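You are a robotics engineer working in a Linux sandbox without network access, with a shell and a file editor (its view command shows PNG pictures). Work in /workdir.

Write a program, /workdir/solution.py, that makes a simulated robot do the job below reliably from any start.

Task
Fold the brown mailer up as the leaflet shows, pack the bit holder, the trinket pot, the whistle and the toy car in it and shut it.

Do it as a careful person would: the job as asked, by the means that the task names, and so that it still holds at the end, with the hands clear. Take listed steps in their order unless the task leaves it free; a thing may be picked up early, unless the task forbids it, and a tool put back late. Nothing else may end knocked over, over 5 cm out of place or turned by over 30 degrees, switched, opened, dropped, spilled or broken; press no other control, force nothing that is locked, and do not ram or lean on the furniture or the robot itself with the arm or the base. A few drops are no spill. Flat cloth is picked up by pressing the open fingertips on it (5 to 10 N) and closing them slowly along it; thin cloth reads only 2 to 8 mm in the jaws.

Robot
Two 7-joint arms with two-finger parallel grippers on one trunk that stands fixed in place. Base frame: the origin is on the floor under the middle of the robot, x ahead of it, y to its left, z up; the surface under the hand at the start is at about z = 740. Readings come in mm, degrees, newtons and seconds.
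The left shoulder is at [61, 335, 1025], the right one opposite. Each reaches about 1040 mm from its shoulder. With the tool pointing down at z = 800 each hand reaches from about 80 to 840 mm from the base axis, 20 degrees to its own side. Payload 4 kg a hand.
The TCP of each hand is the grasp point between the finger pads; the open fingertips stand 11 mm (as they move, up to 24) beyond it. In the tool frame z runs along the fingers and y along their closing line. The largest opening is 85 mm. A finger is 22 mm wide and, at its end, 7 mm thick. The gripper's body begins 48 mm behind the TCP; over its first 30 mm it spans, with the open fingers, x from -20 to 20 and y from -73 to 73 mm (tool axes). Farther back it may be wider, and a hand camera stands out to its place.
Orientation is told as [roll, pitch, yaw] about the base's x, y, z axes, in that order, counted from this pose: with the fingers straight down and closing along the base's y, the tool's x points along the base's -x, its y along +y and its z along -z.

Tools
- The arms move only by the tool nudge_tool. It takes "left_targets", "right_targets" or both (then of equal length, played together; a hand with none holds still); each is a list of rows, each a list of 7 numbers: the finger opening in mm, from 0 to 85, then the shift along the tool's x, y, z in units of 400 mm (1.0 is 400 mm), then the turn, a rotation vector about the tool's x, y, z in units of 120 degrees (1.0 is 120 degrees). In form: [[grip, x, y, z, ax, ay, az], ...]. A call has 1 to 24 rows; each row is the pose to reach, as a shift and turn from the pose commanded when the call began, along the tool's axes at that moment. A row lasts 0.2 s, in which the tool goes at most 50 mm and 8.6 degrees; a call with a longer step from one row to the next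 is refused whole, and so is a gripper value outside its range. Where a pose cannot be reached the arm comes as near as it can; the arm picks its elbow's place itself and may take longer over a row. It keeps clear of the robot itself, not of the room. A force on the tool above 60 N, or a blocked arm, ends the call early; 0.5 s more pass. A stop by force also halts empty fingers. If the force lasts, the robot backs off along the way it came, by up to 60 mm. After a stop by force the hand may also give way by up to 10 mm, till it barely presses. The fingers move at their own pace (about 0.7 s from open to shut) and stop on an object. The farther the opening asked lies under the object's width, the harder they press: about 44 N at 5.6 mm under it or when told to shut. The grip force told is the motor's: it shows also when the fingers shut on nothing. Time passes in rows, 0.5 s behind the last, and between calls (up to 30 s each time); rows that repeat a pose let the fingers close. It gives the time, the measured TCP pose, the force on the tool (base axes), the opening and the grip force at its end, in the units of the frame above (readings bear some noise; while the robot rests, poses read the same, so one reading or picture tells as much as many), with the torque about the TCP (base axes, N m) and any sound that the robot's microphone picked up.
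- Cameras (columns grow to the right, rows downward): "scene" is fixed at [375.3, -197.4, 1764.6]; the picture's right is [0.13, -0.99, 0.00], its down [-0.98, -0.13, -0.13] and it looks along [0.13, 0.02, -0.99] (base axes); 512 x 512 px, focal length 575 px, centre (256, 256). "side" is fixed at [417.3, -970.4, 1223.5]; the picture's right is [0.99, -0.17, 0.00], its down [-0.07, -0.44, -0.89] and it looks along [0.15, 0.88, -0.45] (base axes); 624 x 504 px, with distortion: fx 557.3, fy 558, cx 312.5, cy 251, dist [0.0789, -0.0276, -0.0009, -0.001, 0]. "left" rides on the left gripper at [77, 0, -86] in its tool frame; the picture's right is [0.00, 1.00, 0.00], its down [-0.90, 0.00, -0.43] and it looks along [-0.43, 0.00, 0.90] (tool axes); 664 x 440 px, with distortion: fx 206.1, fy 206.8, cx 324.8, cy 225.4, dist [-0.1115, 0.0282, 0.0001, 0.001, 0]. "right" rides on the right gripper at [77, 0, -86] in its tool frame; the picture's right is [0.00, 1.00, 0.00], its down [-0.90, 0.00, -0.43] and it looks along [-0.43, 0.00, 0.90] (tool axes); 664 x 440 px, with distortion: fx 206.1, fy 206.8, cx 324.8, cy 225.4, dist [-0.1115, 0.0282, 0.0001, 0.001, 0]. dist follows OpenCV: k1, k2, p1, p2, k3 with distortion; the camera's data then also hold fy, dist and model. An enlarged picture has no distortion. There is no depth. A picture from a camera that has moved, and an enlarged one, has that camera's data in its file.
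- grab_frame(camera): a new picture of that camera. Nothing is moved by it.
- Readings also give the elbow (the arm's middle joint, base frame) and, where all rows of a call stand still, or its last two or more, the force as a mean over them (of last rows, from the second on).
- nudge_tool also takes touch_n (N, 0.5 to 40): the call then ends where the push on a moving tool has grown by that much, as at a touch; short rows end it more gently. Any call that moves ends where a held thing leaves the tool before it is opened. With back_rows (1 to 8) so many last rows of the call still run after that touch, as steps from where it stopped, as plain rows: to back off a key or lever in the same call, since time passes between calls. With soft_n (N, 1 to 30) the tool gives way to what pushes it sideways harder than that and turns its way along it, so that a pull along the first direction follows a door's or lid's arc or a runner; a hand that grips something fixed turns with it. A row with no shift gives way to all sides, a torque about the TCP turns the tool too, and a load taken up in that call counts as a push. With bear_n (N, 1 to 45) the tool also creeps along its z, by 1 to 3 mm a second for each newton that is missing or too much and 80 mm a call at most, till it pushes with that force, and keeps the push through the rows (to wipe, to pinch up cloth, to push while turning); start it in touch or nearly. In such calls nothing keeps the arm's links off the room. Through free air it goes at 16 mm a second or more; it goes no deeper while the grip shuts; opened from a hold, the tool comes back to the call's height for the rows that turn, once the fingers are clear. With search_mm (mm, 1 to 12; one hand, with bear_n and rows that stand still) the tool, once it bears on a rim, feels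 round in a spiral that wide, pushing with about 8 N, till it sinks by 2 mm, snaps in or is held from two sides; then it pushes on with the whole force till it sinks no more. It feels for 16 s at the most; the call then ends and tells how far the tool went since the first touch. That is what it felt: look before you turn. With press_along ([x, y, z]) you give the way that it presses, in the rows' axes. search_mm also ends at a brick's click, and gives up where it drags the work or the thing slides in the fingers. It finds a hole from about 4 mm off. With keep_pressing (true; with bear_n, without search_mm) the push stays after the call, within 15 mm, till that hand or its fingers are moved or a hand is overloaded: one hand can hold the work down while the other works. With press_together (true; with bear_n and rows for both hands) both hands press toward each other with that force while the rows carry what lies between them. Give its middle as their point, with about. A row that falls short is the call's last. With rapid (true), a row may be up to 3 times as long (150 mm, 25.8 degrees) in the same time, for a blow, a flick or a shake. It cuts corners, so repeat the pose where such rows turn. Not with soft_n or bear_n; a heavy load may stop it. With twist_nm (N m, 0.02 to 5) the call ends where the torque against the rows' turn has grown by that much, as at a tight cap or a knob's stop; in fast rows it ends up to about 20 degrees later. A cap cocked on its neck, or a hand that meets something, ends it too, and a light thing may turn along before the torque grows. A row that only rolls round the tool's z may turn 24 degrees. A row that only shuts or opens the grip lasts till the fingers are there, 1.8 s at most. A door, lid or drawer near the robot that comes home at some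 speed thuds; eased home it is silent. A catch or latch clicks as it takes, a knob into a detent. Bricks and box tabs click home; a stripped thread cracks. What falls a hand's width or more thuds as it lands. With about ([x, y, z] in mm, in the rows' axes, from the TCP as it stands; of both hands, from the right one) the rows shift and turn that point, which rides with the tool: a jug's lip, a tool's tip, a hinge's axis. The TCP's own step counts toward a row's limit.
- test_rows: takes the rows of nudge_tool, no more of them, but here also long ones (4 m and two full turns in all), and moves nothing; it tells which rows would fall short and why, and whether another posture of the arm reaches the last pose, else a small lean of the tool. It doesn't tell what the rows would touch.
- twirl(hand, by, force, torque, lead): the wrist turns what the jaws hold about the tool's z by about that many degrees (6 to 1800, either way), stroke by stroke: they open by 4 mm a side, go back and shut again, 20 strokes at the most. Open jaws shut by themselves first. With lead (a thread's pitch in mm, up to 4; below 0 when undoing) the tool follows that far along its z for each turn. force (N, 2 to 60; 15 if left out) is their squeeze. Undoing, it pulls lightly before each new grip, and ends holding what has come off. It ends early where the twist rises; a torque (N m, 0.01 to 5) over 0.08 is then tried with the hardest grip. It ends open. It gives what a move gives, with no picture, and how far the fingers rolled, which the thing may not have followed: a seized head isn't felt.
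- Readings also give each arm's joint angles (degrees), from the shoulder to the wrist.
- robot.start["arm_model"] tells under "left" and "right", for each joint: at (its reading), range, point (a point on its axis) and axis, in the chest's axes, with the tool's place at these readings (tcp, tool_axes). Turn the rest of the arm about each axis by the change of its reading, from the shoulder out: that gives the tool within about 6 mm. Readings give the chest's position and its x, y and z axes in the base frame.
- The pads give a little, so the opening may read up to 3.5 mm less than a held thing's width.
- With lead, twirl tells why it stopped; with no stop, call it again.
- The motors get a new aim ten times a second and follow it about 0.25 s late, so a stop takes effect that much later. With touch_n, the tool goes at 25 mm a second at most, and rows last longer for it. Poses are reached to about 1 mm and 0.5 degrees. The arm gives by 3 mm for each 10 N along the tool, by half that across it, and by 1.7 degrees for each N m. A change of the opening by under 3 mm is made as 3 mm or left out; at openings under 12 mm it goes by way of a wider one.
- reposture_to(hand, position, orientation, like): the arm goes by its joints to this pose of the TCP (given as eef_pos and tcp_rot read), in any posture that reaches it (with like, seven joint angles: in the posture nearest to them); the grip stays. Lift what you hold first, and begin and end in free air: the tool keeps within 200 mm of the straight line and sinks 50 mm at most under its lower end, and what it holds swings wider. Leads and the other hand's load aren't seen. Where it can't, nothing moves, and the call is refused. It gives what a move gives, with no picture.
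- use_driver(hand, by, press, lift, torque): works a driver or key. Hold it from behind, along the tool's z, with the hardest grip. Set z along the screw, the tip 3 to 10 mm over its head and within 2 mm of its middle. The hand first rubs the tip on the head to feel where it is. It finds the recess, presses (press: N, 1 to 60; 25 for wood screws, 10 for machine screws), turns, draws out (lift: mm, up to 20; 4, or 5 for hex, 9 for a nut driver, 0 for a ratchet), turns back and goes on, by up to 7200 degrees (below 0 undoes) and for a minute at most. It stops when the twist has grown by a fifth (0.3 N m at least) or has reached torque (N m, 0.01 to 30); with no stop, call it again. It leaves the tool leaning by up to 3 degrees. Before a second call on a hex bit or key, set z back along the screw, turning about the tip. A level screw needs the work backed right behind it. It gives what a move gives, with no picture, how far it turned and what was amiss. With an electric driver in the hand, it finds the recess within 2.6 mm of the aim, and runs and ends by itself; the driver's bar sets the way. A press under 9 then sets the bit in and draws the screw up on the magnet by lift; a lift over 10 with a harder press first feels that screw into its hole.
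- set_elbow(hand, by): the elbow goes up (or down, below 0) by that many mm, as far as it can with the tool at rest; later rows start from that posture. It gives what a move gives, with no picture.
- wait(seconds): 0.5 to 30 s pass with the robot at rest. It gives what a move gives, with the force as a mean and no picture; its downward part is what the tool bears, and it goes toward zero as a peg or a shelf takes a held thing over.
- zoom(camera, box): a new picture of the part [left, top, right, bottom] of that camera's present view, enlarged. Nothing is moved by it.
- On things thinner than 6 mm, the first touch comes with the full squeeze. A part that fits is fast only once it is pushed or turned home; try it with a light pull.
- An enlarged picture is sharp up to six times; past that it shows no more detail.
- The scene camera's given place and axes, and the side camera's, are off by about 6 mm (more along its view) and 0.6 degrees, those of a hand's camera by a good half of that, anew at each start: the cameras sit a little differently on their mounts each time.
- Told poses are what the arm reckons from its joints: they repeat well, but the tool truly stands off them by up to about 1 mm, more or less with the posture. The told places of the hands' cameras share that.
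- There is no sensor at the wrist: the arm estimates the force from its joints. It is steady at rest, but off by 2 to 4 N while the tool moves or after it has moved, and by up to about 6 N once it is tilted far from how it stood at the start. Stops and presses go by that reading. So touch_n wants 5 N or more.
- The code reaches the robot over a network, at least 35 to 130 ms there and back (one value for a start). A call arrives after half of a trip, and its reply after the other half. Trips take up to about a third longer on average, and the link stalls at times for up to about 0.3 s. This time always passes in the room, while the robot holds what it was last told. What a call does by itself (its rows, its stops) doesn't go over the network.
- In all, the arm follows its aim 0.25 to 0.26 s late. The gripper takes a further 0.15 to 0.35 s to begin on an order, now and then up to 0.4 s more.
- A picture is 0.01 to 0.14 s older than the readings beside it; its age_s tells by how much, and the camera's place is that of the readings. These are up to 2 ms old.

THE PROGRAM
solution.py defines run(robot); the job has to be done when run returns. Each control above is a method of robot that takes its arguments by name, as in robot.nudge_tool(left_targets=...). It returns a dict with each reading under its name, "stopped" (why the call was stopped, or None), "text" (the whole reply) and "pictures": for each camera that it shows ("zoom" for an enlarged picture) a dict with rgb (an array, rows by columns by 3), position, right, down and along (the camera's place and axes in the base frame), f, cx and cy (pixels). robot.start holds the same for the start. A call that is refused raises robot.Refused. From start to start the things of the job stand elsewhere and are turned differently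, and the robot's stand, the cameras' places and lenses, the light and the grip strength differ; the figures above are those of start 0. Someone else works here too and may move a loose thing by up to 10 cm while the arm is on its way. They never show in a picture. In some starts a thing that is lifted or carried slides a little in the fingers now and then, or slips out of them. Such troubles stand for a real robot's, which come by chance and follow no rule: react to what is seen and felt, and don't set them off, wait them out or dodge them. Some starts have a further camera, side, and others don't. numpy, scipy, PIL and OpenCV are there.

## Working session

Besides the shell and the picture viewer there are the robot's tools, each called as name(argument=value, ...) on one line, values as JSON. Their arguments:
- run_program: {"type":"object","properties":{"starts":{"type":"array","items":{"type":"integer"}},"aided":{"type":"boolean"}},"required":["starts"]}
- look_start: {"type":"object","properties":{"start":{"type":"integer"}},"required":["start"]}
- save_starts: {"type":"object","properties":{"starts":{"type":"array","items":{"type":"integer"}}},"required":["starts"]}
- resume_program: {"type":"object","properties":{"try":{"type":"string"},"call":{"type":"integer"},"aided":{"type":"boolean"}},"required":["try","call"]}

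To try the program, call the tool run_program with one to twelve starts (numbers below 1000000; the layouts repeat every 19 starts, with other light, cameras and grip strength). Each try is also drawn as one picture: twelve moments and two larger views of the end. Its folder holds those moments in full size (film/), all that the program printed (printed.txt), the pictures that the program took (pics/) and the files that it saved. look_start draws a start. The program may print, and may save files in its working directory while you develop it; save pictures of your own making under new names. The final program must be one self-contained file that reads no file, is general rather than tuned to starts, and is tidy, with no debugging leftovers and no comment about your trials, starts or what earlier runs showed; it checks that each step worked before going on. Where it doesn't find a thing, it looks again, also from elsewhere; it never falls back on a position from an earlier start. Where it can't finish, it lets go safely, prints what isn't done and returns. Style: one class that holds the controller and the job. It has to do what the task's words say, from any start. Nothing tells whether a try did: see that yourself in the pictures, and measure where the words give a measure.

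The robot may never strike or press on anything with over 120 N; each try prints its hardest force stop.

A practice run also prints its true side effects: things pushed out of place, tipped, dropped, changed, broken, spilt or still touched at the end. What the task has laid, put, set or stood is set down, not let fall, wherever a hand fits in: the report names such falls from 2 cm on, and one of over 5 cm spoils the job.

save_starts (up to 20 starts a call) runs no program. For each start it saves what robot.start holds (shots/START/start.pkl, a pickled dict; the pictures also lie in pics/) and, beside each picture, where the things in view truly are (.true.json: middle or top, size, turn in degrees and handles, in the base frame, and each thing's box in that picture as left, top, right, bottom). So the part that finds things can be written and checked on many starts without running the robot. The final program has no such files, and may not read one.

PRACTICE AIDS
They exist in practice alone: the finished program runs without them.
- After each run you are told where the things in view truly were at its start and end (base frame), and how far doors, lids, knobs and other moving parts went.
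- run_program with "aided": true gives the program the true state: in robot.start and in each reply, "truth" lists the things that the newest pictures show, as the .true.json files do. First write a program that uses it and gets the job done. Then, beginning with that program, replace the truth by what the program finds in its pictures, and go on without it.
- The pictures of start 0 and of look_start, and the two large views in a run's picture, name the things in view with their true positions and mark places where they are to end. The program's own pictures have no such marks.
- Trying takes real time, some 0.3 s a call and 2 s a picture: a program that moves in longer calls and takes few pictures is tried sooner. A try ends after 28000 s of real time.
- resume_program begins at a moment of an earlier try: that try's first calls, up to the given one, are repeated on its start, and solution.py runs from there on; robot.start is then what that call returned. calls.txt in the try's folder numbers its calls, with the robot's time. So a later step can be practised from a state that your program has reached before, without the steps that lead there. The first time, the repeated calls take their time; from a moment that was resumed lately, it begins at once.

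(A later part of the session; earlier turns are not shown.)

View /workdir/runs/093_start19005/film.png

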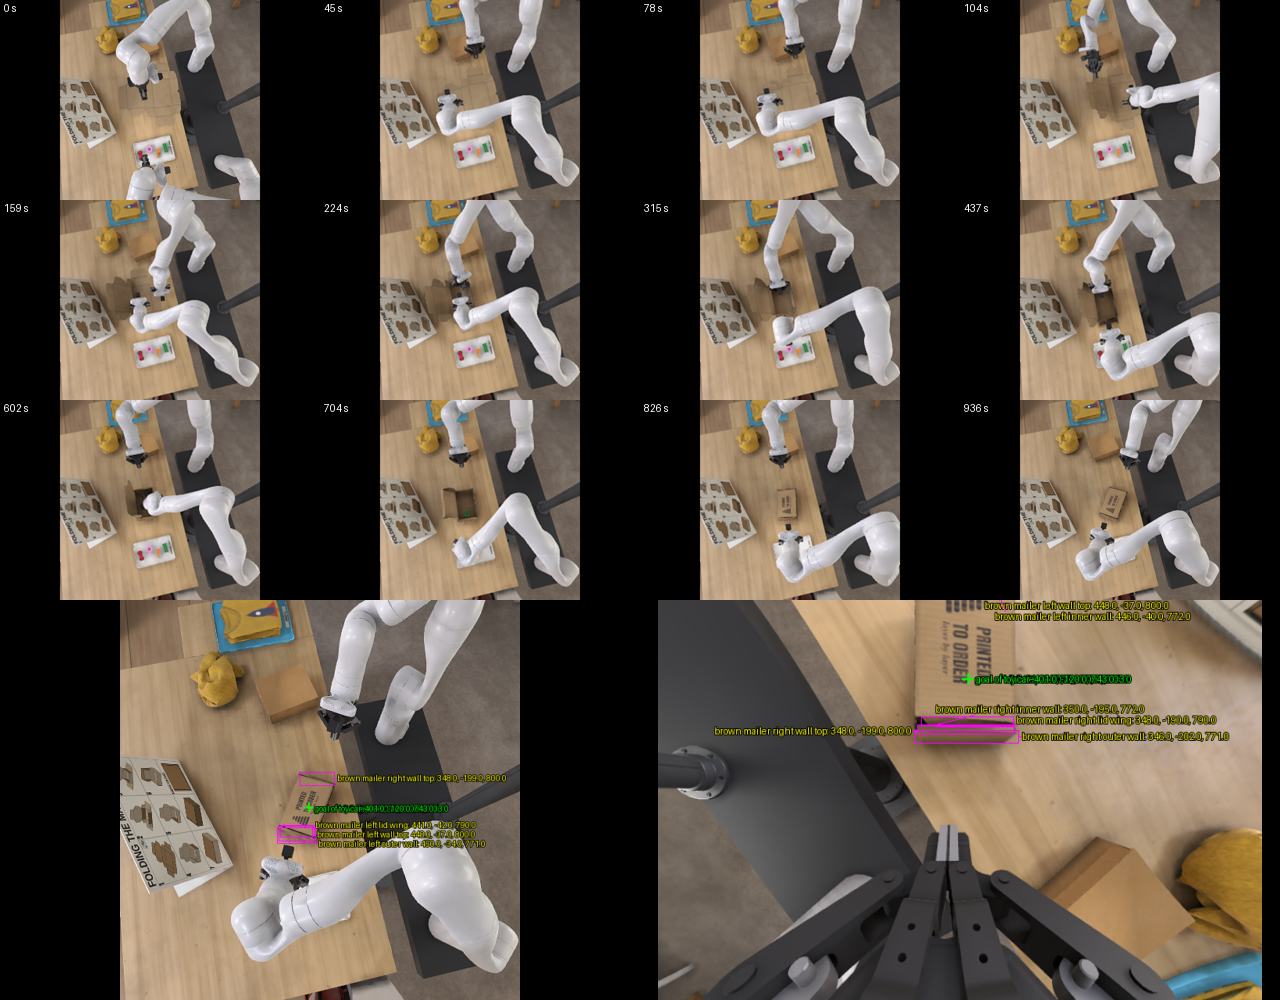

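```bash
cd /workdir; cat src/d_job.py
```

```text
    # ---- Holding and moving the mailer

    def hold(self, hand, x, y, lean, back=0, force=30, level=CARD, **how):
        """Press the mailer down at (x, y), keep pressing, and measure where it then lies."""
        height = level + 2 + 11 * sin(lean) + 7 * abs(sin(back))
        self.retire(OTHER[hand])
        for _ in range(4):
            self.approach(hand, self.pose(hand, (x, y, 125), lean, back, **how))
            self.look()
            if np.hypot(*(self.fingertip(hand)[:2] - (x, y))) > 15:
                continue
            self.move(hand, self.pose(hand, (x, y, max(height + 20, 80)), lean, back, **how))
            self.move(hand, self.pose(hand, (x, y, height), lean, back, **how), step=20)
            self.press({hand: [self.present(hand)]}, force, dwell=4, keep_pressing=True)
            if force > 20:  # the arm bends sideways under the push; take that strain off the card
                position, *rest = self.present(hand)
                eased = position + SIDE_GIVE * self.force(hand) * (1, 1, 0)
                self.press({hand: [(eased, *rest)]}, force, step=4, dwell=2, keep_pressing=True)
            self.look()
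            if np.linalg.norm(self.fingertip(hand) - (x, y, height)) < 15:
                return
            self.rise(hand, 125 - self.fingertip(hand)[2])
        raise RuntimeError("the mailer cannot be held down")

    def spot(self, to_tray, to_leaflet, farthest):
        """A place for the mailer with that much room toward the tray and the leaflet, within the arms' reach."""
        y = self.tray[:, 1].min() - to_tray
        behind = self.leaflet[np.argsort(abs(self.leaflet[:, 1] - y))[:100], 0].min()
        return np.array([min(behind - to_leaflet, farthest + y / 4), y])

    def packing_spot(self):
        """A place near enough for the left hand to reach straight down into the mailer."""
        y = max(self.place[1], min(self.tray[:, 1].min() - 165, -110))
        return np.array([min(self.place[0], 620 + 0.8 * y), y])

    def square_up(self, _):
        """Turn and slide the flat blank with both hands till it lies square in the free room."""
        goal = apply(on_table(*self.spot(250, 330, 465), SQUARE), PIVOT)[:2]
        for _ in range(10):
            way = goal - apply(on_table(*self.place), PIVOT)[:2]
            swing = wrap(SQUARE - self.place[2])
            if abs(swing) < 3 and np.linalg.norm(way) < 9:
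                return True
            self.stroke(way, np.clip(1.15 * swing, -40, 40) if np.linalg.norm(way) < 30 or abs(swing) < 25 else 0)
        return False

    def stroke(self, way, swing):
        """Press on two flaps at opposite ends of the blank and carry it along and round."""
        middle, yaw = apply(on_table(*self.place), PIVOT)[:2], self.place[2]
        ends = [((-190, 0), (190, 0)), ((0, -90), (0, 262)), ((-120, -88), (112, 190)), ((120, -88), (-112, 190))]
        ends += [pair[::-1] for pair in ends]
        ends = max(ends, key=lambda pair: turn(Z, yaw + swing / 2)[1, :2] @ np.subtract(*pair))

        def place(part):
            return np.array([*middle + way * part - turn(Z, yaw + swing * part)[:2] @ PIVOT, yaw + swing * part])

        def both(height, *parts):
            paths = {hand: [] for hand in HANDS}
            for hand, end in zip(HANDS, ends):
                back = np.clip((420 - apply(on_table(*place(0.5)), (*end, 0))[0]) / 8, -10, 15)
                for part in parts:
                    x, y, _ = apply(on_table(*place(part)), (*end, 0))
                    frame = on_table(x, y, SQUARE + swing * (part - 0.5))
                    paths[hand].append(self.pose(hand, (0, 0, height), 10, back, frame=frame))
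            return paths

        self.play(both(130, 0))
        self.aim = {hand: self.tool(hand) for hand in HANDS}
        self.look()
        if np.linalg.norm(self.place[:2] - place(0)[:2]) > 10:
            return
        self.play(both(9, 0), step=30)
        self.press(both(9, 0), 12, dwell=4)
        height = np.mean([self.fingertip(hand)[2] for hand in HANDS])
        self.press(both(height, *np.linspace(0, 1, 7)[1:]), 12, step=10, swing=2.8)
        self.play(both(60, 1))
        self.place = place(1)
        self.overlook(on_table(*middle + way, SQUARE))
        self.look(loose=True)

    def overlook(self, frame):
        """Take both hands to their waiting poses beside a place."""
        self.play({hand: [self.beside(hand, frame=frame)] for hand in HANDS})
        self.aim = {hand: self.tool(hand) for hand in HANDS}
        self.mend_posture("left")

    def slide_to(self, goal):
        """Drag the mailer by its base."""
        if np.linalg.norm(goal - self.place[:2]) > 15:
            self.hold("left", -15, -10, 10, force=10)
            way = goal - self.place[:2]
            position, rotation = self.tool("left")
            self.press({"left": [(position + [*way * (1.08 + 6 / np.linalg.norm(way)), 0], rotation, 0)]}, 10, step=8)
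            self.place = np.array([*goal, self.place[2]])
            self.rise("left", 120)
            self.retire("right")
            self.look(loose=True)
        return np.linalg.norm(goal - self.place[:2]) <= 15

    # ---- Folding

    @contextmanager
    def folding(self, hand, folded, lookout=None):
        """After the moves of a fold, even if they were cut short, take the hands off and measure its creases."""
        try:
            yield
        except (RuntimeError, self.robot.Refused) as trouble:
            print("A move was cut short:", trouble)
            self.let_go()
        self.retire(hand, OTHER[hand])
        if lookout:
            self.approach(hand, self.pose(hand, *lookout))
        self.look(folded)

    def pry(self, hand, name, crease, out, length, bite, **how):
        """Push a fingertip against the cut edge of a flat panel and lift it by friction, till it stays up."""
        def at(distance, height):
            return self.behind(hand, np.array([*crease, height]) + out * distance, out, -CARD / 2, **how)

        for deep in bite + np.array([0, 2, 4, 2]):
            self.approach(hand, at(length + 6, 110), at(length + 6, 50), at(length + 6, 8))
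            self.move(hand, at(length + 6, -2.5), at(length - 2, -2), at(length - deep, -1), at(length - deep, -0.3),
                      step=5)
            self.move(hand, *[at(length * cos(a) - deep * cos(a / 1.5), (length - 6) * sin(a))
                              for a in range(7, 43, 7)])
            self.move(hand, *[at((length - 9.5) * cos(a), (length - 6.5) * sin(a)) for a in (48, 56, 64)])
            self.move(hand, at(0.62 * length, 0.78 * length), at(length + 8, 0.7 * length), at(length + 20, 120))
            self.look({name: 28})
            if self.angles[name] > LIFTED:
                return
        raise RuntimeError("an edge of the blank cannot be lifted")

    def push_over(self, hand, crease, out, length, start, end, lean=0, **how):
        """Get behind a lifted panel with the back of the fingers and turn it from one angle to another."""
        poses = []
        for angle in np.linspace(start, end, int(abs(end - start) / 9) + 2):
            radius = length if angle < 90 else length - 13
            distance = radius * cos(angle) + CARD / 2 * sin(angle)
            height = radius * sin(angle) + CARD / 2 * (1 - cos(angle)) - 13 * (angle < 90)
            at = np.array([*crease, max(height, 2)]) + out * distance
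            poses.append(self.behind(hand, at, out, -CARD / 2, lean=np.interp(angle, [50, 120], [0, lean]), **how))
        self.move(hand, *poses)

    def lift_wing(self, attempt):
        """Raise the right wing off the table, as a handle for the lid."""
        crease, length = (86, 205), 49
        with self.folding("right", {"right wing": 35}):
            self.hold("left", -20, 175, 30, opening=40)
            self.pry("right", "right wing", crease, X, length, 9 + attempt, lean=-2, camera=Y)
            self.move("right", *[self.pose("right", (x, 205, z), camera=Y) for x, z in ((152, 50), (148, 6))])
            self.push_over("right", crease, X, length, 22, 66, camera=Y)
            self.push_over("right", crease, X, length, 66, 25, camera=Y)
            self.move("right", self.shifted(self.present("right"), (15, 0, 70)))
        return self.angles["right wing"] > 22

    def fold_back_wall(self, attempt):
        """Take the lid by its wing and swing it over, which folds the back wall."""
        def grasp(back, lid, wing, opening=0, reach=28):
            panel = fold({"back": back, "lid": lid, "right wing": wing}, on_table(*self.place))["right wing"]
            return self.pointing((86 + reach, 203, CARD / 2), -turn(Z, 15) @ X, Y, opening, frame=panel)

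        if self.angles["back"] < 10 and self.angles["right wing"] <= 22 and not self.lift_wing(attempt):
            return False
        with self.folding("right", {"back": 72, "lid": -14, "right wing": 0}):
            self.hold("left", -50, -42, 10, -10, force=35)
            back, lid, wing = (self.angles[name] for name in ("back", "lid", "right wing"))
            wing, raised = (42, 50) if back < 10 else (wing, wing)
            self.move("right", self.pose("right", (200, 200, 130), 20, camera=Y))
            self.approach("right", grasp(back, lid, raised, 40, 90))
            self.move("right", *[grasp(back, lid, wing, 40, reach) for reach in (65, 48)], grasp(back, lid, raised, 34))
            self.move("right", grasp(back, lid, raised), dwell=3)
            path = [(10, 0, 48), (20, 0, 42), (30, 0, 35), (45, 0, 25), (60, 0, 15), (75, -2, 8), (90, -7, 0),
                    (110, -18, -5), (125, -28, -10), (135, -36, -12), (143, -42, -12), (150, -48, -12)]
            self.move("right", *[grasp(*state) for state in path if state[0] > back], step=20, swing=6)
            self.pause(6)
            self.move("right", grasp(125, -35, -12), grasp(100, -25, -10), grasp(80, -15, 5))
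            self.move("right", grasp(80, -15, 5, 40), dwell=2)
            self.move("right", grasp(80, -15, 8, 40, 70))
            self.approach("right", self.pose("right", (220, 70, 165), 45, camera=Y))
        return self.angles["back"] > 58

    def fold_front_wall(self, attempt):
        crease, outside = (45, -HALF_DEPTH), -HALF_DEPTH - WALL - 15
        with self.folding("right", {"front": 75}):
            self.hold("left", -15, 15, 30, force=38)
            if self.angles["front"] < LIFTED:
                self.pry("right", "front", (30, -HALF_DEPTH), -Y, WALL, 14 + attempt, back=2)
            self.approach("right", *[self.pose("right", (45, outside, z)) for z in (110, 40, 8)])
            self.push_over("right", crease, -Y, WALL, 22, 134, lean=25)
            self.pause(6)
            self.push_over("right", crease, -Y, WALL, 134, 60, lean=25)
            self.move("right", self.shifted(self.present("right"), (40, -10, 70)))
        return self.angles["front"] > 58

    def fold_ear(self, hand, wall):
        side, end = SIDE[hand], 1 if wall == "back" else -1

        def at(angle, gap=0, height=0):
            tip = np.array([side * (95 + 44 * cos(angle)), end * (68 - 44 * sin(angle)), 36 + height])
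            face = np.array([side * sin(angle), end * cos(angle), 0])
            past = np.interp(angle, [40, 100], [0, 1])  # how far the hand has got past the lid's wing
            lean, back, skew = (40 - 10 * past, -10 * min(1, angle / 90), past) if wall == "back" else (15, 0, 1)
            return self.behind(hand, tip, face, gap, lean=lean, back=back, camera=-0.45 * skew * Y - side * X)

        start = at(0, 22)
        self.approach(hand, self.shifted(start, (side * 55, 0, 100)), self.shifted(start, (side * 30, 0, 20)), start)
        self.move(hand, *map(at, np.linspace(0, 132, 14)))
        self.pause(5)
        self.move(hand, *map(at, np.linspace(132, 60, 7)), at(60, 15), at(60, 50, 70))

    def fold_ears(self, hand, _):
        ears = {wall: f"{hand} {wall} ear" for wall in ("front", "back") if self.angles[f"{hand} {wall} ear"] <= 58}
        with self.folding(hand, dict.fromkeys(ears.values(), 74)):
            self.hold(OTHER[hand], -SIDE[hand] * 30, 0, 25, force=25)
            for wall in ears:
                self.fold_ear(hand, wall)
        return all(self.angles[ear] > 58 for ear in ears.values())

    def raise_side(self, hand, attempt):
        """Lift the side flap by its edge, get under it and stand the outer wall up."""
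        def at(x, z, lean):
            return self.pose(hand, (SIDE[hand] * x, 0, z), lean, edge=(11, 0))

        with self.folding(hand, side_angles(hand, 52, 5, 31)):
            self.hold(OTHER[hand], -SIDE[hand] * 40, 0, 20)
            if self.angles[hand + " outer"] + self.angles[hand + " inner"] < LIFTED:
                self.pry(hand, hand + " inner", (SIDE[hand] * 156.2, 0), SIDE[hand] * X, 62.5, 9 + attempt, lean=-2)
            self.approach(hand, at(226, 120, 10), at(226, 38, 10), at(222, 18, 30))
            self.move(hand, at(195, 18, 30), at(180, 24, 30), at(170, 36, 30), at(155, 56, 30), step=10)
            self.move(hand, at(135, 72, 25), at(115, 81, 20), at(90, 83, 15), at(70, 78, 10), at(55, 72, 10), step=12)
            self.pause(3)
            self.move(hand, at(90, 92, 10), at(130, 92, 10), at(175, 95, 10), at(195, 130, 10))
        return self.angles[hand + " outer"] > 35

    def hold_walls_upright(self, hand):
        """Press on both ears of a side with open fingers, which draws the front and back walls up.

        Walls that lean out lift the ears into the way of the ridge, and walls that lean in catch it themselves.
        """
        def at(opening, z, tilt=0):
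            return self.pose(hand, (SIDE[hand] * 104, 0, z), 0, tilt, opening=opening)

        self.retire(OTHER[hand])
        for _ in range(2):
            self.approach(hand, at(85, 135))
            self.look()
            if np.hypot(*(self.fingertip(hand)[:2] - (SIDE[hand] * 104, 0))) < 15:
                break
        self.move(hand, at(85, 69), step=25)
        for opening, z in ((85, 61), (71, 58), (58, 55.5)):
            self.move(hand, at(opening, z), dwell=1)
        self.angles[hand + " outer"], lack, skew, tilt = min(28, self.angles[hand + " outer"]), 3, 0, 0
        for _ in range(6):
            z, tilt = max(43, z - 1.3 * np.clip(lack, -3, 3)), np.clip(tilt + 0.6 * skew, -5, 5)
            self.move(hand, at(55, z, tilt), dwell=1)
            self.look({"front": 86, "back": 85})
            front, back = self.angles["front"], self.angles["back"]
            lack, skew = UPRIGHT - (front + back) / 2, front - back
            if abs(lack) < 1.3 and abs(skew) < 3:
                return

    def on_ridge(self, hand):
        """Whether the fingertips bear on a level strip at the top of that side's wall."""
        x, _, z = self.fingertip(hand)
        return abs(abs(x) - 92) < 4 and abs(z - RIM - 1.5) < 2.5 and self.force(hand)[2] > 10

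    def crease_ridge(self, hand):
        """Stand the outer wall up and press on its top. Tells whether the narrow strip there has folded flat."""
< truncated lines 269-334 >
...angles.update(home)
                self.look()
                self.approach(hand, over_ridge(125))
                self.move(hand, over_ridge(64), step=15)
                self.move(hand, over_ridge(48 - 2 * attempt), step=3, dwell=2)
                firm = self.on_ridge(hand)
            if not firm:
                self.angles.update(side_angles(hand, *SPRUNG))
            if not firm and not self.locked(other):
                self.angles.update(front=78, back=77)
        if firm and self.angles[hand + " outer"] > 70:
            self.angles.update(home)
        return firm and self.locked(hand)

    def hold_by_lid(self, hand):
        """Hold the base down with the hand turned out of the way of the lid's wings."""
        self.hold(hand, -SIDE[hand] * 10, -5, 15, -10, force=25, camera=-0.36 * SIDE[hand] * X - Y)

    def fold_wing(self, hand, attempt):
        """Push the wing far past square, so that it springs back to square."""
        out = SIDE[hand] * X

        def at(angle, gap=0):
            lid = turn(X, self.lid_slope())
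            up, inward = lid @ Y, lid @ Z
            tip = (np.array([0, HALF_DEPTH + 4, RIM]) + out * 87.5 + up * np.interp(angle, [0, 130], [32, 48])
                   + np.interp(angle, [90, 140], [30, 36]) * (out * cos(angle) + inward * sin(angle)))
            return self.behind(hand, tip, out * sin(angle) - inward * cos(angle), gap,
                               lean=np.interp(angle, [50, 150], [38, 25]), back=np.interp(angle, [50, 150], [0, -25]))

        with self.folding(hand, {hand + " wing": 90, "lid": -12}):
            self.hold_by_lid(OTHER[hand])
            start, end = at(0, 20), 160 + 4 * attempt
            self.approach(hand, self.shifted(start, out * 80 + 40 * Z), self.shifted(start, out * 40 + 10 * Z), start)
            self.move(hand, *map(at, np.linspace(0, end, 17)))
            self.pause(4)
            self.move(hand, *map(at, np.linspace(end, 80, 8)), at(80, 15), at(80, 50))
        return self.angles[hand + " wing"] > 77

    def fold_tuck(self, _):
        """Grip the tuck flap from above and lay the lid back under it."""
        def grasp(lid, lean, opening=0, reach=22):
            flap = turn(X, lean) @ Z
            at = np.array([30, HALF_DEPTH + 4, RIM]) + LID * (turn(X, lid) @ Y) + reach * flap
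            return self.pointing(at, -flap, -X, opening)

        with self.folding("right", {"lid": -32, "tuck": 57}, lookout=((210, 50, 220), 40)):
            self.hold_by_lid("left")
            slope = self.lid_slope() + 2
            tilt = max(0, slope + self.angles["tuck"] - 90)
            above = grasp(slope, tilt, 70, 100)
            self.approach("right", self.shifted(above, (150, -40, 0)), above)
            self.move("right", grasp(slope, tilt, 70, 26), step=25)
            self.move("right", grasp(slope, tilt), dwell=3)
            self.move("right", grasp(60, max(10, tilt)), grasp(40, 22), grasp(28, 32), grasp(18, 40), step=20, swing=5)
            self.pause(4)
            self.move("right", grasp(30, 30), grasp(50, 20), grasp(60, 25), step=20)
            self.move("right", grasp(60, 25, 40), dwell=2)
            self.move("right", grasp(60, 25, 40, 90), self.shifted(grasp(60, 15, 40, 90), (170, -40, 0)))
        self.retire("right")
        return self.angles["tuck"] > 42

    def shut(self, _):
        """Swing the lid over, pinch the tuck flap in behind the front wall and press the lid home."""
        hinge = np.array([28, HALF_DEPTH, RIM])

        def way(angle):
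            return turn(X, angle) @ Y

        def far_finger(at, lean, opening):
            return self.pointing(at - way(lean) * opening / 2, -way(90 + lean), -X, opening)

        def on_lid(angle, reach=95):
            return hinge + reach * way(angle) + CARD / 2 * way(angle - 90)

        def draw(angle, opening=85):
            return far_finger(on_lid(angle, np.interp(angle, [90, 110], [101, 95])), 0, opening)

        def pinch(angle, tuck, lean=20, reach=28):
            near = hinge + LID * way(angle) + reach * way(angle + tuck) + CARD / 2 * way(angle + tuck - 90)
            opening = (on_lid(angle) - near) @ way(angle - 90) / (way(lean) @ way(angle - 90))
            return far_finger(near + opening * way(lean), lean, opening)

        def push(angle, reach=88, lean=0):
            return far_finger(on_lid(angle, reach), lean, 52)

        with self.folding("right", {"lid": 90, "tuck": 88}):
            self.move("left", self.pose("left", (-200, -30, 160), 10, camera=Y))
            self.hold("left", -100, -10, 25, force=25, level=RIM + 2, camera=-X)
            slope = self.lid_slope()
            above = far_finger(hinge + [0, max(LID * cos(slope) + 27, -10), 190], 0, 85)
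            self.approach("right", self.shifted(above, (170, -40, 0)), above)
            if slope < 155:
                self.move("right", self.shifted(above, -89 * Z), step=25)  # the tuck flap stays clear of the jaws
                self.move("right", *[draw(angle) for angle in range(90, 151, 10) if angle > slope - 5], step=12)
                self.move("right", draw(150, 60), dwell=3)
                for stage in ([(150, 60, 0), (150, 70, 5), (150, 80, 10)], [(150, 90, 15), (150, 103), (150, 118)],
                              [(155, 118), (159, 116), (163, 112, 20, 25)]):
                    self.move("right", *[pinch(*state) for state in stage], step=5, swing=4, dwell=2)
                self.move("right", push(164, 82, 15), push(165, 85, 8), step=5, swing=4)
            else:
                self.move("right", push(150), step=25)
            self.move("right", *map(push, (167, 177, 184)), step=5, swing=4, dwell=2)
            self.rise("right", 120)
        if self.lid_slope() > 160 and self.packed():
            self.angles.update(lid=-20, tuck=60)
            self.look({"lid": 30, "tuck": 75})
            return False
        return self.lid_slope() > 176  # a lid whose tuck flap is not in springs half open

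    # ---- Packing

    def over(self, frame, z, opening):
        """The left hand straight above the origin of a frame, closing along its y."""
        return self.pose("left", (0, 0, z), opening=opening, frame=frame)

    def go_over(self, frame, opening):
        """Take the left hand to a place by way of the mailer's left front corner, clear of the lid and its wings."""
        mailer = on_table(*self.place)
        yaw = np.degrees(np.arctan2(frame[:, 0] @ mailer[:, 1], frame[:, 0] @ mailer[:, 0]))
        gate = mailer @ rigid(turn(Z, max(yaw, -65)), (-200, -25, 0))
        ends = apply(np.linalg.inv(mailer), [self.aim["left"][0], frame[:3, 3]])
        path = [gate, frame] if ends[:, 0].max() > -195 else [frame]
        self.approach("left", *[self.over(stop, CARRY, opening) for stop in path], step=30)

    def best_grip(self, name, things):
        """The frame of a grip across a thing in which the gripper keeps clear of the others and of the mailer."""
        points, spot = things[name]
        mailer = folded_marks(fold(self.angles, on_table(*self.place)))[0]
        others = np.vstack([np.empty((0, 2)), *(area for other, (area, _) in things.items() if other != name)])
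        half = THINGS[name][1] / 2 + 8

        def cost(yaw):
            frame = on_table(*spot, SQUARE + yaw)
            x, y, z = apply(np.linalg.inv(frame), mailer).T
            fingers = (z > 8) & (abs(x) < 12 + 8 * (z > 40)) & (abs(y) < half + np.interp(z, [20, 90], [7, 45]))
            camera = (z > 85) & (abs(x - 55) < 60) & (abs(y) < 40)
            crowded = np.all(abs((others - spot) @ frame[:2, :2]) < (15, half + 10), axis=1)
            turned = 1 - self.aim["left"][1][:, 0] @ frame[:3, 0]
            return (np.ptp(points @ frame[:2, 1]) + min(4, 0.3 * np.sum(fingers | camera))
                    + min(8, 0.15 * np.sum(crowded)) + 2 * turned)

        return on_table(*spot, SQUARE + min(np.arange(-70, 111, 2), key=cost))

    def aim_at(self, name):
        """Find a thing and stand over it with open jaws. Returns the frame of the grip and the thing's middle."""
        aside = rigid(np.eye(3), -24 * X)  # from there the fingers hide no part of the thing
        tray, opening = self.tray.mean(axis=0), THINGS[name][1] + 16
        beside = [apply(on_table(*self.place), (x, y, 0))[:2] for x, y in ((-130, -20), (-130, -120), (-200, 60))]
        for spot in (tray, *beside):
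            self.approach("left", self.pose("left", (-75, 0, 150), 10, opening=opening, frame=on_table(*spot, SQUARE)))
            things = self.things_in(self.snap("left"), spot - (0, 50), 240)
            if name not in things:
                continue
            frame = self.best_grip(name, things)
            self.go_over(frame @ aside, opening)
            for _ in range(4):
                things = self.things_in(self.snap("left", frame[None, :3, 3], 110), frame[:2, 3], 130)
                if name not in things:
                    break
                frame, before = self.best_grip(name, things), frame
                if np.linalg.norm(frame[:3, 3] - before[:3, 3]) < 4 and frame[:, 0] @ before[:, 0] > cos(10):
                    self.approach("left", self.over(frame, CARRY, opening))
                    points = apply(np.linalg.inv(frame), np.insert(things[name][0], 2, TABLE, axis=1))
                    return frame, (points.min(axis=0) + points.max(axis=0)) / 2
                self.approach("left", self.over(frame @ aside, CARRY, opening))
            self.rise("left", 60)
        raise RuntimeError(f"the {name} is nowhere to be seen")

    def lower(self, frame, opening):
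        """Go down till the fingers or their load touch."""
        self.move("left", self.over(frame, 42, opening), step=15)
        self.move("left", self.over(frame, -4, opening), step=5, touch_n=8)

    def grip_round(self, name, frame):
        """Go down round a thing and shut the jaws on it; if a finger stood on the tray's rim, do it again narrower."""
        width = THINGS[name][1]
        opening = width + 16
        for last in (False, True):
            self.lower(frame, opening)
            floor = self.fingertip("left")[2]
            if floor > 14:  # a finger stands on something: spreading the jaws draws that aside
                self.move("left", *[self.over(frame, floor - 2, opening + more) for more in range(0, 29, 4)], dwell=2)
                raise RuntimeError(f"the fingers do not get down round the {name}")
            self.move("left", self.over(frame, floor + 4, opening))
            self.move("left", self.over(frame, floor + 4, 0), dwell=4)
            if not 12 < self.opening("left") < width + 8:
                raise RuntimeError(f"the {name} is not in the jaws")
            if floor < 9 or last:
                return
            opening = self.opening("left") + 7
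            self.move("left", self.present("left", opening), dwell=3)

    def carry(self, name):
        """Pick a thing up and set it down in its place in the mailer."""
        _, _, (x, y), yaw = THINGS[name]
        frame, middle = self.aim_at(name)
        self.grip_round(name, frame)
        self.carrying = True
        self.move("left", self.over(frame, CARRY, 0), step=30)
        slot = on_table(*self.place) @ rigid(turn(Z, yaw), (x, y, 0)) @ rigid(np.eye(3), (-middle[0], 0, 0))
        self.go_over(slot, 0)
        self.lower(slot, 0)
        self.carrying = False
        self.move("left", self.shifted(self.present("left", self.opening("left") + 9), Z), dwell=3)
        self.rise("left", CARRY - self.fingertip("left")[2])

    def packed(self):
        """Look into the mailer and name the things that lie in it."""
        self.retire("left", "right")
        sights = [sight for view in self.look() for sight in self.things_in(view, self.place[:2], 120).items()]
        axes = on_table(*self.place)[:2, :2]
        return {name for name, (points, _) in sights
                if np.all(abs((points.mean(axis=0) - self.place[:2]) @ axes) < (88, HALF_DEPTH))}

    def pack(self, _):
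        """Pack whatever is not seen in the mailer; a thing that is missed or slips is looked for anew."""
        packed = self.packed()
        for name in THINGS:
            for _ in range(2):
                if name in packed:
                    break
                try:
                    self.carry(name)
                except (RuntimeError, self.robot.Refused) as trouble:
                    print("A move was cut short:", trouble)
                    self.let_go()
                packed = self.packed()
        return packed == set(THINGS)

    # ---- The job

    def steps(self):
        """The steps in the leaflet's order. Each takes the number of the attempt and tells whether it has worked."""
        def slide(spot, *room):
            return "sliding the mailer into free room", lambda _: self.slide_to(spot(*room))

        yield "finding the blank, the tray and the leaflet", self.survey
        yield "laying the blank square", self.square_up
        yield "folding the back wall", self.fold_back_wall
        yield slide(self.spot, 262, 212, 555)
        yield "folding the front wall", self.fold_front_wall
        for hand in ("right", "left"):
            yield f"folding the {hand} ears", partial(self.fold_ears, hand)
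        yield "raising the left outer wall", partial(self.raise_side, "left")
        yield slide(self.spot, 215, 212, 555)
        yield "raising the right outer wall", partial(self.raise_side, "right")
        for hand in HANDS:
            yield f"locking the {hand} inner wall", partial(self.lock_side, hand)
        yield slide(self.packing_spot)
        for hand in HANDS:
            yield f"folding the {hand} wing", partial(self.fold_wing, hand)
        yield "folding the tuck flap", self.fold_tuck
        yield "packing the four things", self.pack
        yield "shutting the lid", self.shut

    def accomplish(self, what, step):
        """Do a step till its own check says that it has worked; after trouble, let go and find the mailer anew."""
        lost = False
        for attempt in range(4):
            try:
                if lost and step != self.survey:
                    self.retire(*HANDS)
                    self.look(loose=True)
                if step(attempt):
                    return True
                lost = False
            except (RuntimeError, self.robot.Refused) as trouble:
                print(f"Trouble in {what}: {trouble}")
                lost = True
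                with suppress(RuntimeError, self.robot.Refused):
                    self.let_go()
        return False

    def work(self):
        steps = list(self.steps())
        for number, (what, step) in enumerate(steps):
            if not self.accomplish(what, step):
                print("Not done:", "; ".join(what for what, _ in steps[number:] if "sliding" not in what))
                return
        print("The mailer is folded, packed and shut.")


def run(robot):
    MailerPacker(robot).work()
```

```bash
cd /workdir; cat src/a_head.py
```

```text
"""Fold the brown mailer as the leaflet shows, pack the four things in it and shut it.

Places on the mailer are given in its own frame: the origin lies on the table under the middle of
its base, x runs along the base to the right, y toward the lid and z up. Millimetres and degrees.
"""
from contextlib import contextmanager, suppress
from functools import partial

import cv2
import numpy as np
from scipy import ndimage, optimize
from scipy.spatial import KDTree
from scipy.spatial.transform import Rotation

HANDS = ("left", "right")
SIDE = {"left": -1, "right": 1}
OTHER = {"left": "right", "right": "left"}
X, Y, Z = np.eye(3)
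TOOL_DOWN = np.diag([-1.0, 1.0, -1.0])
POSTURE = {"left": [80, 40, 60, 100, -55, 55, 90], "right": [-5, 38, -20, 100, 10, 50, 80]}
SIDE_GIVE = 0.5  # mm by which an arm gives sideways for each newton

TABLE = 740.0
CARD = 2.8
SQUARE = -90.0  # the mailer's yaw with its lid away from the robot
HALF_DEPTH, WALL, LID = 61.4, 58.0, 119.6
RIM = WALL + CARD / 2
PIVOT = (0, 58, 0)  # middle of the smallest circle round the flat blank
LOCKED, SPRUNG = (89.5, 83, 96), (51, 43, 62)  # a side's three creases with its tabs in their slots, and let go
LIFTED = 20  # from this angle on, a finger gets behind a panel
UPRIGHT = 87  # the angle of the front and back walls at which a side rolls in best
CARRY = 88.0  # height of the fingertips at which a thing clears the walls

TRAY = [(-120, -75), (120, -75), (120, 75), (-120, 75), (-120, -75)]  # outlines with the pale side on their left
LEAFLET = [(0, 200), (0, -200)]

# A tint is log(red / green) + i log(blue / green), counted from that of the flat blank.
BACKGROUND = (-0.15 + 0.24j, 0, 0.1 - 0.14j)
THINGS = {  # tint, width in the jaws, place in the mailer (x, y) and the hand's yaw there
    "bit holder": (-0.7 - 0.25j, 26, (-50, -1), 0),
    "trinket pot": (0.1 + 0.44j, 40, (0, 33), -90),
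    "whistle": (0.26 - 0.42j, 24, (0, -24), -90),
    "toy car": (0.9 + 0.3j, 24, (51, -1), 0),
}

CHANCE, DOUBTFUL, GOOD = 0.15, 0.33, 0.45  # mean agreement between the model's edges and a picture's


# ---- Geometry

def sin(degrees):
    return np.sin(np.radians(degrees))


def cos(degrees):
    return np.cos(np.radians(degrees))


def wrap(degrees, period=360):
    return (degrees + period / 2) % period - period / 2


def turn(axis, degrees):
    x, y, z = axis
    cross = np.array([[0, -z, y], [z, 0, -x], [-y, x, 0]])
    return np.eye(3) + sin(degrees) * cross + (1 - cos(degrees)) * cross @ cross


def rigid(rotation, shift):
    matrix = np.eye(4)
    matrix[:3, :3], matrix[:3, 3] = rotation, shift
    return matrix


def apply(matrix, points):
    return np.asarray(points, float) @ matrix[:3, :3].T + matrix[:3, 3]


def on_table(x, y, yaw):
    return rigid(turn(Z, yaw), (x, y, TABLE))


def inside(outline, points, margin=0):
    """Which points lie within a convex outline, at least that far from its sides."""
    corners = np.asarray(outline, float) @ (1, 1j)
    sides = np.roll(corners, -1) - corners
    sense = np.sign(np.sum(corners.conj() * sides).imag)
    offsets = (points[:, :2] @ (1, 1j))[:, None] - corners
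    return np.all(sense * (offsets * sides.conj() / abs(sides)).imag > margin, axis=1)


def finger_reach(opening):
    """How far the fingertips stand beyond the TCP."""
    return np.sqrt(57.15 ** 2 - (opening / 2 - 5.9) ** 2) - 32.85


# ---- The mailer's shape

def blank():
    """The panels of the flat blank: parent, a point of the crease, the way out from it, outline."""
    def mirrored(*half):
        return [*half, *[(-x, y) for x, y in half[::-1]]]

    panels = {
        "base": (None, (0, 0), (0, 0), mirrored((97.5, -61.4), (97.5, 61.4))),
        "front": ("base", (0, -61.4), (0, -1), mirrored((95, -61.4), (95, -119.4))),
        "back": ("base", (0, 61.4), (0, 1), mirrored((95, 61.4), (95, 119.4))),
        "lid": ("back", (0, 119.4), (0, 1), mirrored((87.5, 119.4), (87.5, 239))),
        "tuck": ("lid", (0, 239), (0, 1), mirrored((82, 239), (82, 271), (78, 282), (71, 288), (62, 290))),
    }
    ear = [(95, 64.5), (152, 64.5), (152, 101.5), (128, 114.5), (95, 117)]
    wing = [(87.5, 122), (97.5, 124), (111.5, 135), (124.5, 152), (135.5, 171), (135.5, 214), (87.5, 232)]
    for hand, s in SIDE.items():
        for name, parent, x, outline in (
                ("wing", "lid", 87.5, wing),
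                ("back ear", "back", 95, ear),
                ("front ear", "front", 95, [(u, -v) for u, v in ear]),
                ("outer", "base", 98.3, [(98.3, -62.5), (156.2, -62.5), (156.2, 62.5), (98.3, 62.5)]),
                ("top", hand + " outer", 156.2, [(156.2, -58), (163.1, -58), (163.1, 58), (156.2, 58)]),
                ("inner", hand + " top", 163.1, [(163.1, -58), (218.5, -56), (218.5, 56), (163.1, 58)])):
            panels[f"{hand} {name}"] = (parent, (s * x, 0), (s, 0), [(s * u, v) for u, v in outline])
    return panels


def edge_marks(panels):
    """Points along all cuts, creases and slots of the flat blank: panel number, place and direction."""
    lines = []
    for number, (parent, _, _, outline) in enumerate(panels.values()):
        corners = outline + outline[:1] * (parent is None)
        lines += [(number, start, end, 4) for start, end in zip(corners, corners[1:])]
    for x in (-91.6, 91.6):
        for y in (-32.45, 32.45):
            corners = [(x + 2.3 * u, y + 13.15 * v) for u, v in ((-1, -1), (-1, 1), (1, 1), (1, -1), (-1, -1))]
            lines += [(0, start, end, 1.5) for start, end in zip(corners, corners[1:])]
    marks = []
    for number, start, end, pitch in lines:
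        way = np.subtract(end, start)
        count = int(np.ceil(np.hypot(*way) / pitch))
        marks += [(number, (*(start + way * (k + 0.5) / count), CARD / 2), (*way / np.hypot(*way), 0))
                  for k in range(count)]
    return [np.array(column) for column in zip(*marks)]


def side_angles(hand, *angles):
    return {f"{hand} {name}": angle for name, angle in zip(("outer", "top", "inner"), angles)}


PANELS = blank()
MARK_PANEL, MARK_PLACE, MARK_WAY = edge_marks(PANELS)


def fold(angles, frame=np.eye(4)):
    """Where each panel of the flat blank goes when its creases stand at these angles."""
    moves = {}
    for name, (parent, point, out, _) in PANELS.items():
        crease = np.array([*point, CARD / 2])
        rotation = turn((out[1], -out[0], 0), angles.get(name, 0))
        moves[name] = moves.get(parent, frame) @ rigid(rotation, crease - rotation @ crease)
    return moves


def moved_by(name, creases):
    """Whether the panel moves when one of these creases is folded."""
    return name is not None and (name in creases or moved_by(PANELS[name][0], creases))


def folded_marks(moves):
    """The places and directions of the edge marks with the panels moved like that."""
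    matrices = np.array(list(moves.values()))[MARK_PANEL]
    places, ways = (np.einsum("nij,nj->ni", matrices[:, :3, :3], flat) for flat in (MARK_PLACE, MARK_WAY))
    return places + matrices[:, :3, 3], ways


def screens_of(moves):
    return [(moves[name], panel[3]) for name, panel in PANELS.items()]


# ---- Pictures. A view is a picture with its camera's data; a pixel is the number column + i * row.

def project(view, points):
    x, y, depth = np.moveaxis((points - view["position"]) @ view["axes"], -1, 0)
    return view["centre"] + view["f"] * (x + 1j * y) / np.maximum(depth, 1e-3)


def in_picture(view, pixels, border=4):
    rows, columns = view["rgb"].shape[:2]
    return (abs(pixels.real - columns / 2) < columns / 2 - border) & (abs(pixels.imag - rows / 2) < rows / 2 - border)


def unhidden(view, points, screens):
    """Which points the camera sees past flat convex screens, each given as (frame, outline)."""
    seen = np.ones(len(points), bool)
    distance = np.linalg.norm(points - view["position"], axis=1)
    for frame, outline in screens:
        eye, local = (apply(np.linalg.inv(frame), where) - CARD / 2 * Z for where in (view["position"], points))
        part = eye[2] / (eye[2] - local[:, 2] + 1e-9)
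        crossing = (part > 0) & ((1 - part) * distance > 2)
        seen[crossing] &= ~inside(outline, eye + part[crossing, None] * (local[crossing] - eye), -0.5)
    return seen


def seen_marks(view, moves):
    """Which edge marks of the mailer the view shows."""
    places = folded_marks(moves)[0]
    return in_picture(view, project(view, places)) & unhidden(view, places, screens_of(moves) + view["screens"])


def blur(image, sigma):
    if np.iscomplexobj(image):
        return blur(image.real.copy(), sigma) + 1j * blur(image.imag.copy(), sigma)
    return cv2.GaussianBlur(image, None, sigma)


def edge_field(rgb, scale):
    """How clear an edge runs through each pixel (the size) and twice its direction (the angle)."""
    image = blur(np.log(rgb.astype(np.float32) + 12), 0.7)
    slope = cv2.Sobel(image, -1, 0, 1) - 1j * cv2.Sobel(image, -1, 1, 0)
    power = blur(np.sum(abs(slope) ** 2, axis=2), 3 * scale)
    return blur(np.sum(slope ** 2, axis=2), scale) / (power + 3 * np.percentile(power[rgb.any(axis=2)], 25))


def agreement(view, field, points, ways):
    """For each point, how well the picture shows an edge there that runs the given way."""
    pixels = project(view, points)
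    way = project(view, points + ways) - pixels
    edge = ndimage.map_coordinates(field, [pixels.imag, pixels.real], order=1)
    return (edge * (way.conj() / (abs(way) + 0.05)) ** 2).real


def shares_of(pixels, spacing):
    """Weights that let marks which crowd together in a picture count as one."""
    points = np.column_stack([pixels.real, pixels.imag])
    return 1 / np.maximum(0, 1 - KDTree(points).query(points, k=6)[0] / spacing).sum(axis=1)


def tint_of(rgb):
    red, green, blue = np.moveaxis(np.log(rgb.astype(np.float32) + 8), -1, 0)
    return red - green + 1j * (blue - green)


def from_above(view, middle, reach, pitch, height):
    """The picture redrawn as a map of a level plane (columns along x, rows along y), and the part of it in sight."""
    steps = np.arange(-reach, reach + pitch / 2, pitch)
    x, y = np.meshgrid(middle[0] + steps, middle[1] + steps)
    points = np.dstack([x, y, np.full_like(x, TABLE + height)])
    pixels = project(view, points).astype(np.complex64)
    source = blur(view["rgb"], max(0.3, 0.4 * pitch * view["scale"]))
    clear = unhidden(view, points[::4, ::4].reshape(-1, 3), view["screens"]).reshape(points[::4, ::4].shape[:2])
    shown = in_picture(view, pixels) & clear.repeat(4, 0).repeat(4, 1)[:len(steps), :len(steps)]
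    return cv2.remap(source, pixels.real.copy(), pixels.imag.copy(), cv2.INTER_LINEAR), shown


def match(field, places, ways, yaws, half, power):
    """For each yaw and shift, how well a pattern of marks fits a map of directions with cells of 3 mm."""
    field = np.dstack([field.real, field.imag]).astype(np.float32)
    votes = []
    for yaw in yaws:
        spin = np.exp(1j * np.radians(yaw))
        cells, turned = (places * spin + half * (1 + 1j)) / 3, (ways * spin) ** power
        pattern = np.zeros((2 * half // 3 + 1,) * 2 + (2,), np.float32)
        np.add.at(pattern, (np.rint(cells.imag).astype(int), np.rint(cells.real).astype(int)),
                  np.column_stack([turned.real, turned.imag]))
        votes.append(cv2.matchTemplate(field, pattern, cv2.TM_CCORR))
    return np.array(votes)


def peak(votes, middle, reach, yaws):
    index, row, column = np.unravel_index(np.argmax(votes), votes.shape)
    return middle + 3 * np.array([column, row]) - reach, yaws[index]


def find_pale(views, outline, middle, reach, height):
    """Points along the outline of something paler than the table, or None if it is not in sight."""
    corners = np.array(outline) @ (1, 1j)
    sides = [np.linspace(start, end, int(abs(end - start) / 3)) for start, end in zip(corners, corners[1:])]
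    places = np.concatenate(sides)
    ways = np.concatenate([1j * np.gradient(side) / abs(side[1] - side[0]) for side in sides])
    half, yaws = 3 * int(abs(places).max() / 3 + 2), np.arange(-40, 41, 2)
    field = 0
    for view in views:
        image, shown = from_above(view, middle, reach + half, 3, height)
        tint = tint_of(image)
        down, across = np.gradient(blur(tint.imag - tint.real, 1))
        field = field + (across + 1j * down) * ndimage.binary_erosion(shown, iterations=3)
    votes = match(field / np.maximum(abs(field), 0.06), places, ways, yaws, half, 1)
    if votes.max() < 70:
        return None
    middle, yaw = peak(votes, middle, reach, yaws)
    return apply(on_table(*middle, yaw), np.column_stack([places.real, places.imag, 0 * places.real]))[:, :2]


class MailerPacker:
    """The controller of both arms and the job that it does."""

    def __init__(self, robot):
        self.robot = robot
        self.readings = robot.start
        self.aim = {hand: self.tool(hand) for hand in HANDS}
        self.grip = {hand: 85.0 for hand in HANDS}
        self.carrying = False
        self.clicks = 0
        self.lens = {hand: self.camera(robot.start["pictures"][hand], self.into_tool(hand)) for hand in HANDS}
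        self.mount = {hand: np.zeros(6) for hand in HANDS}
        self.card_tint = {}
        self.place = np.array([0.0, 0.0, SQUARE])
        self.angles = dict.fromkeys(PANELS, 0.0)
        self.tray = self.leaflet = None
```

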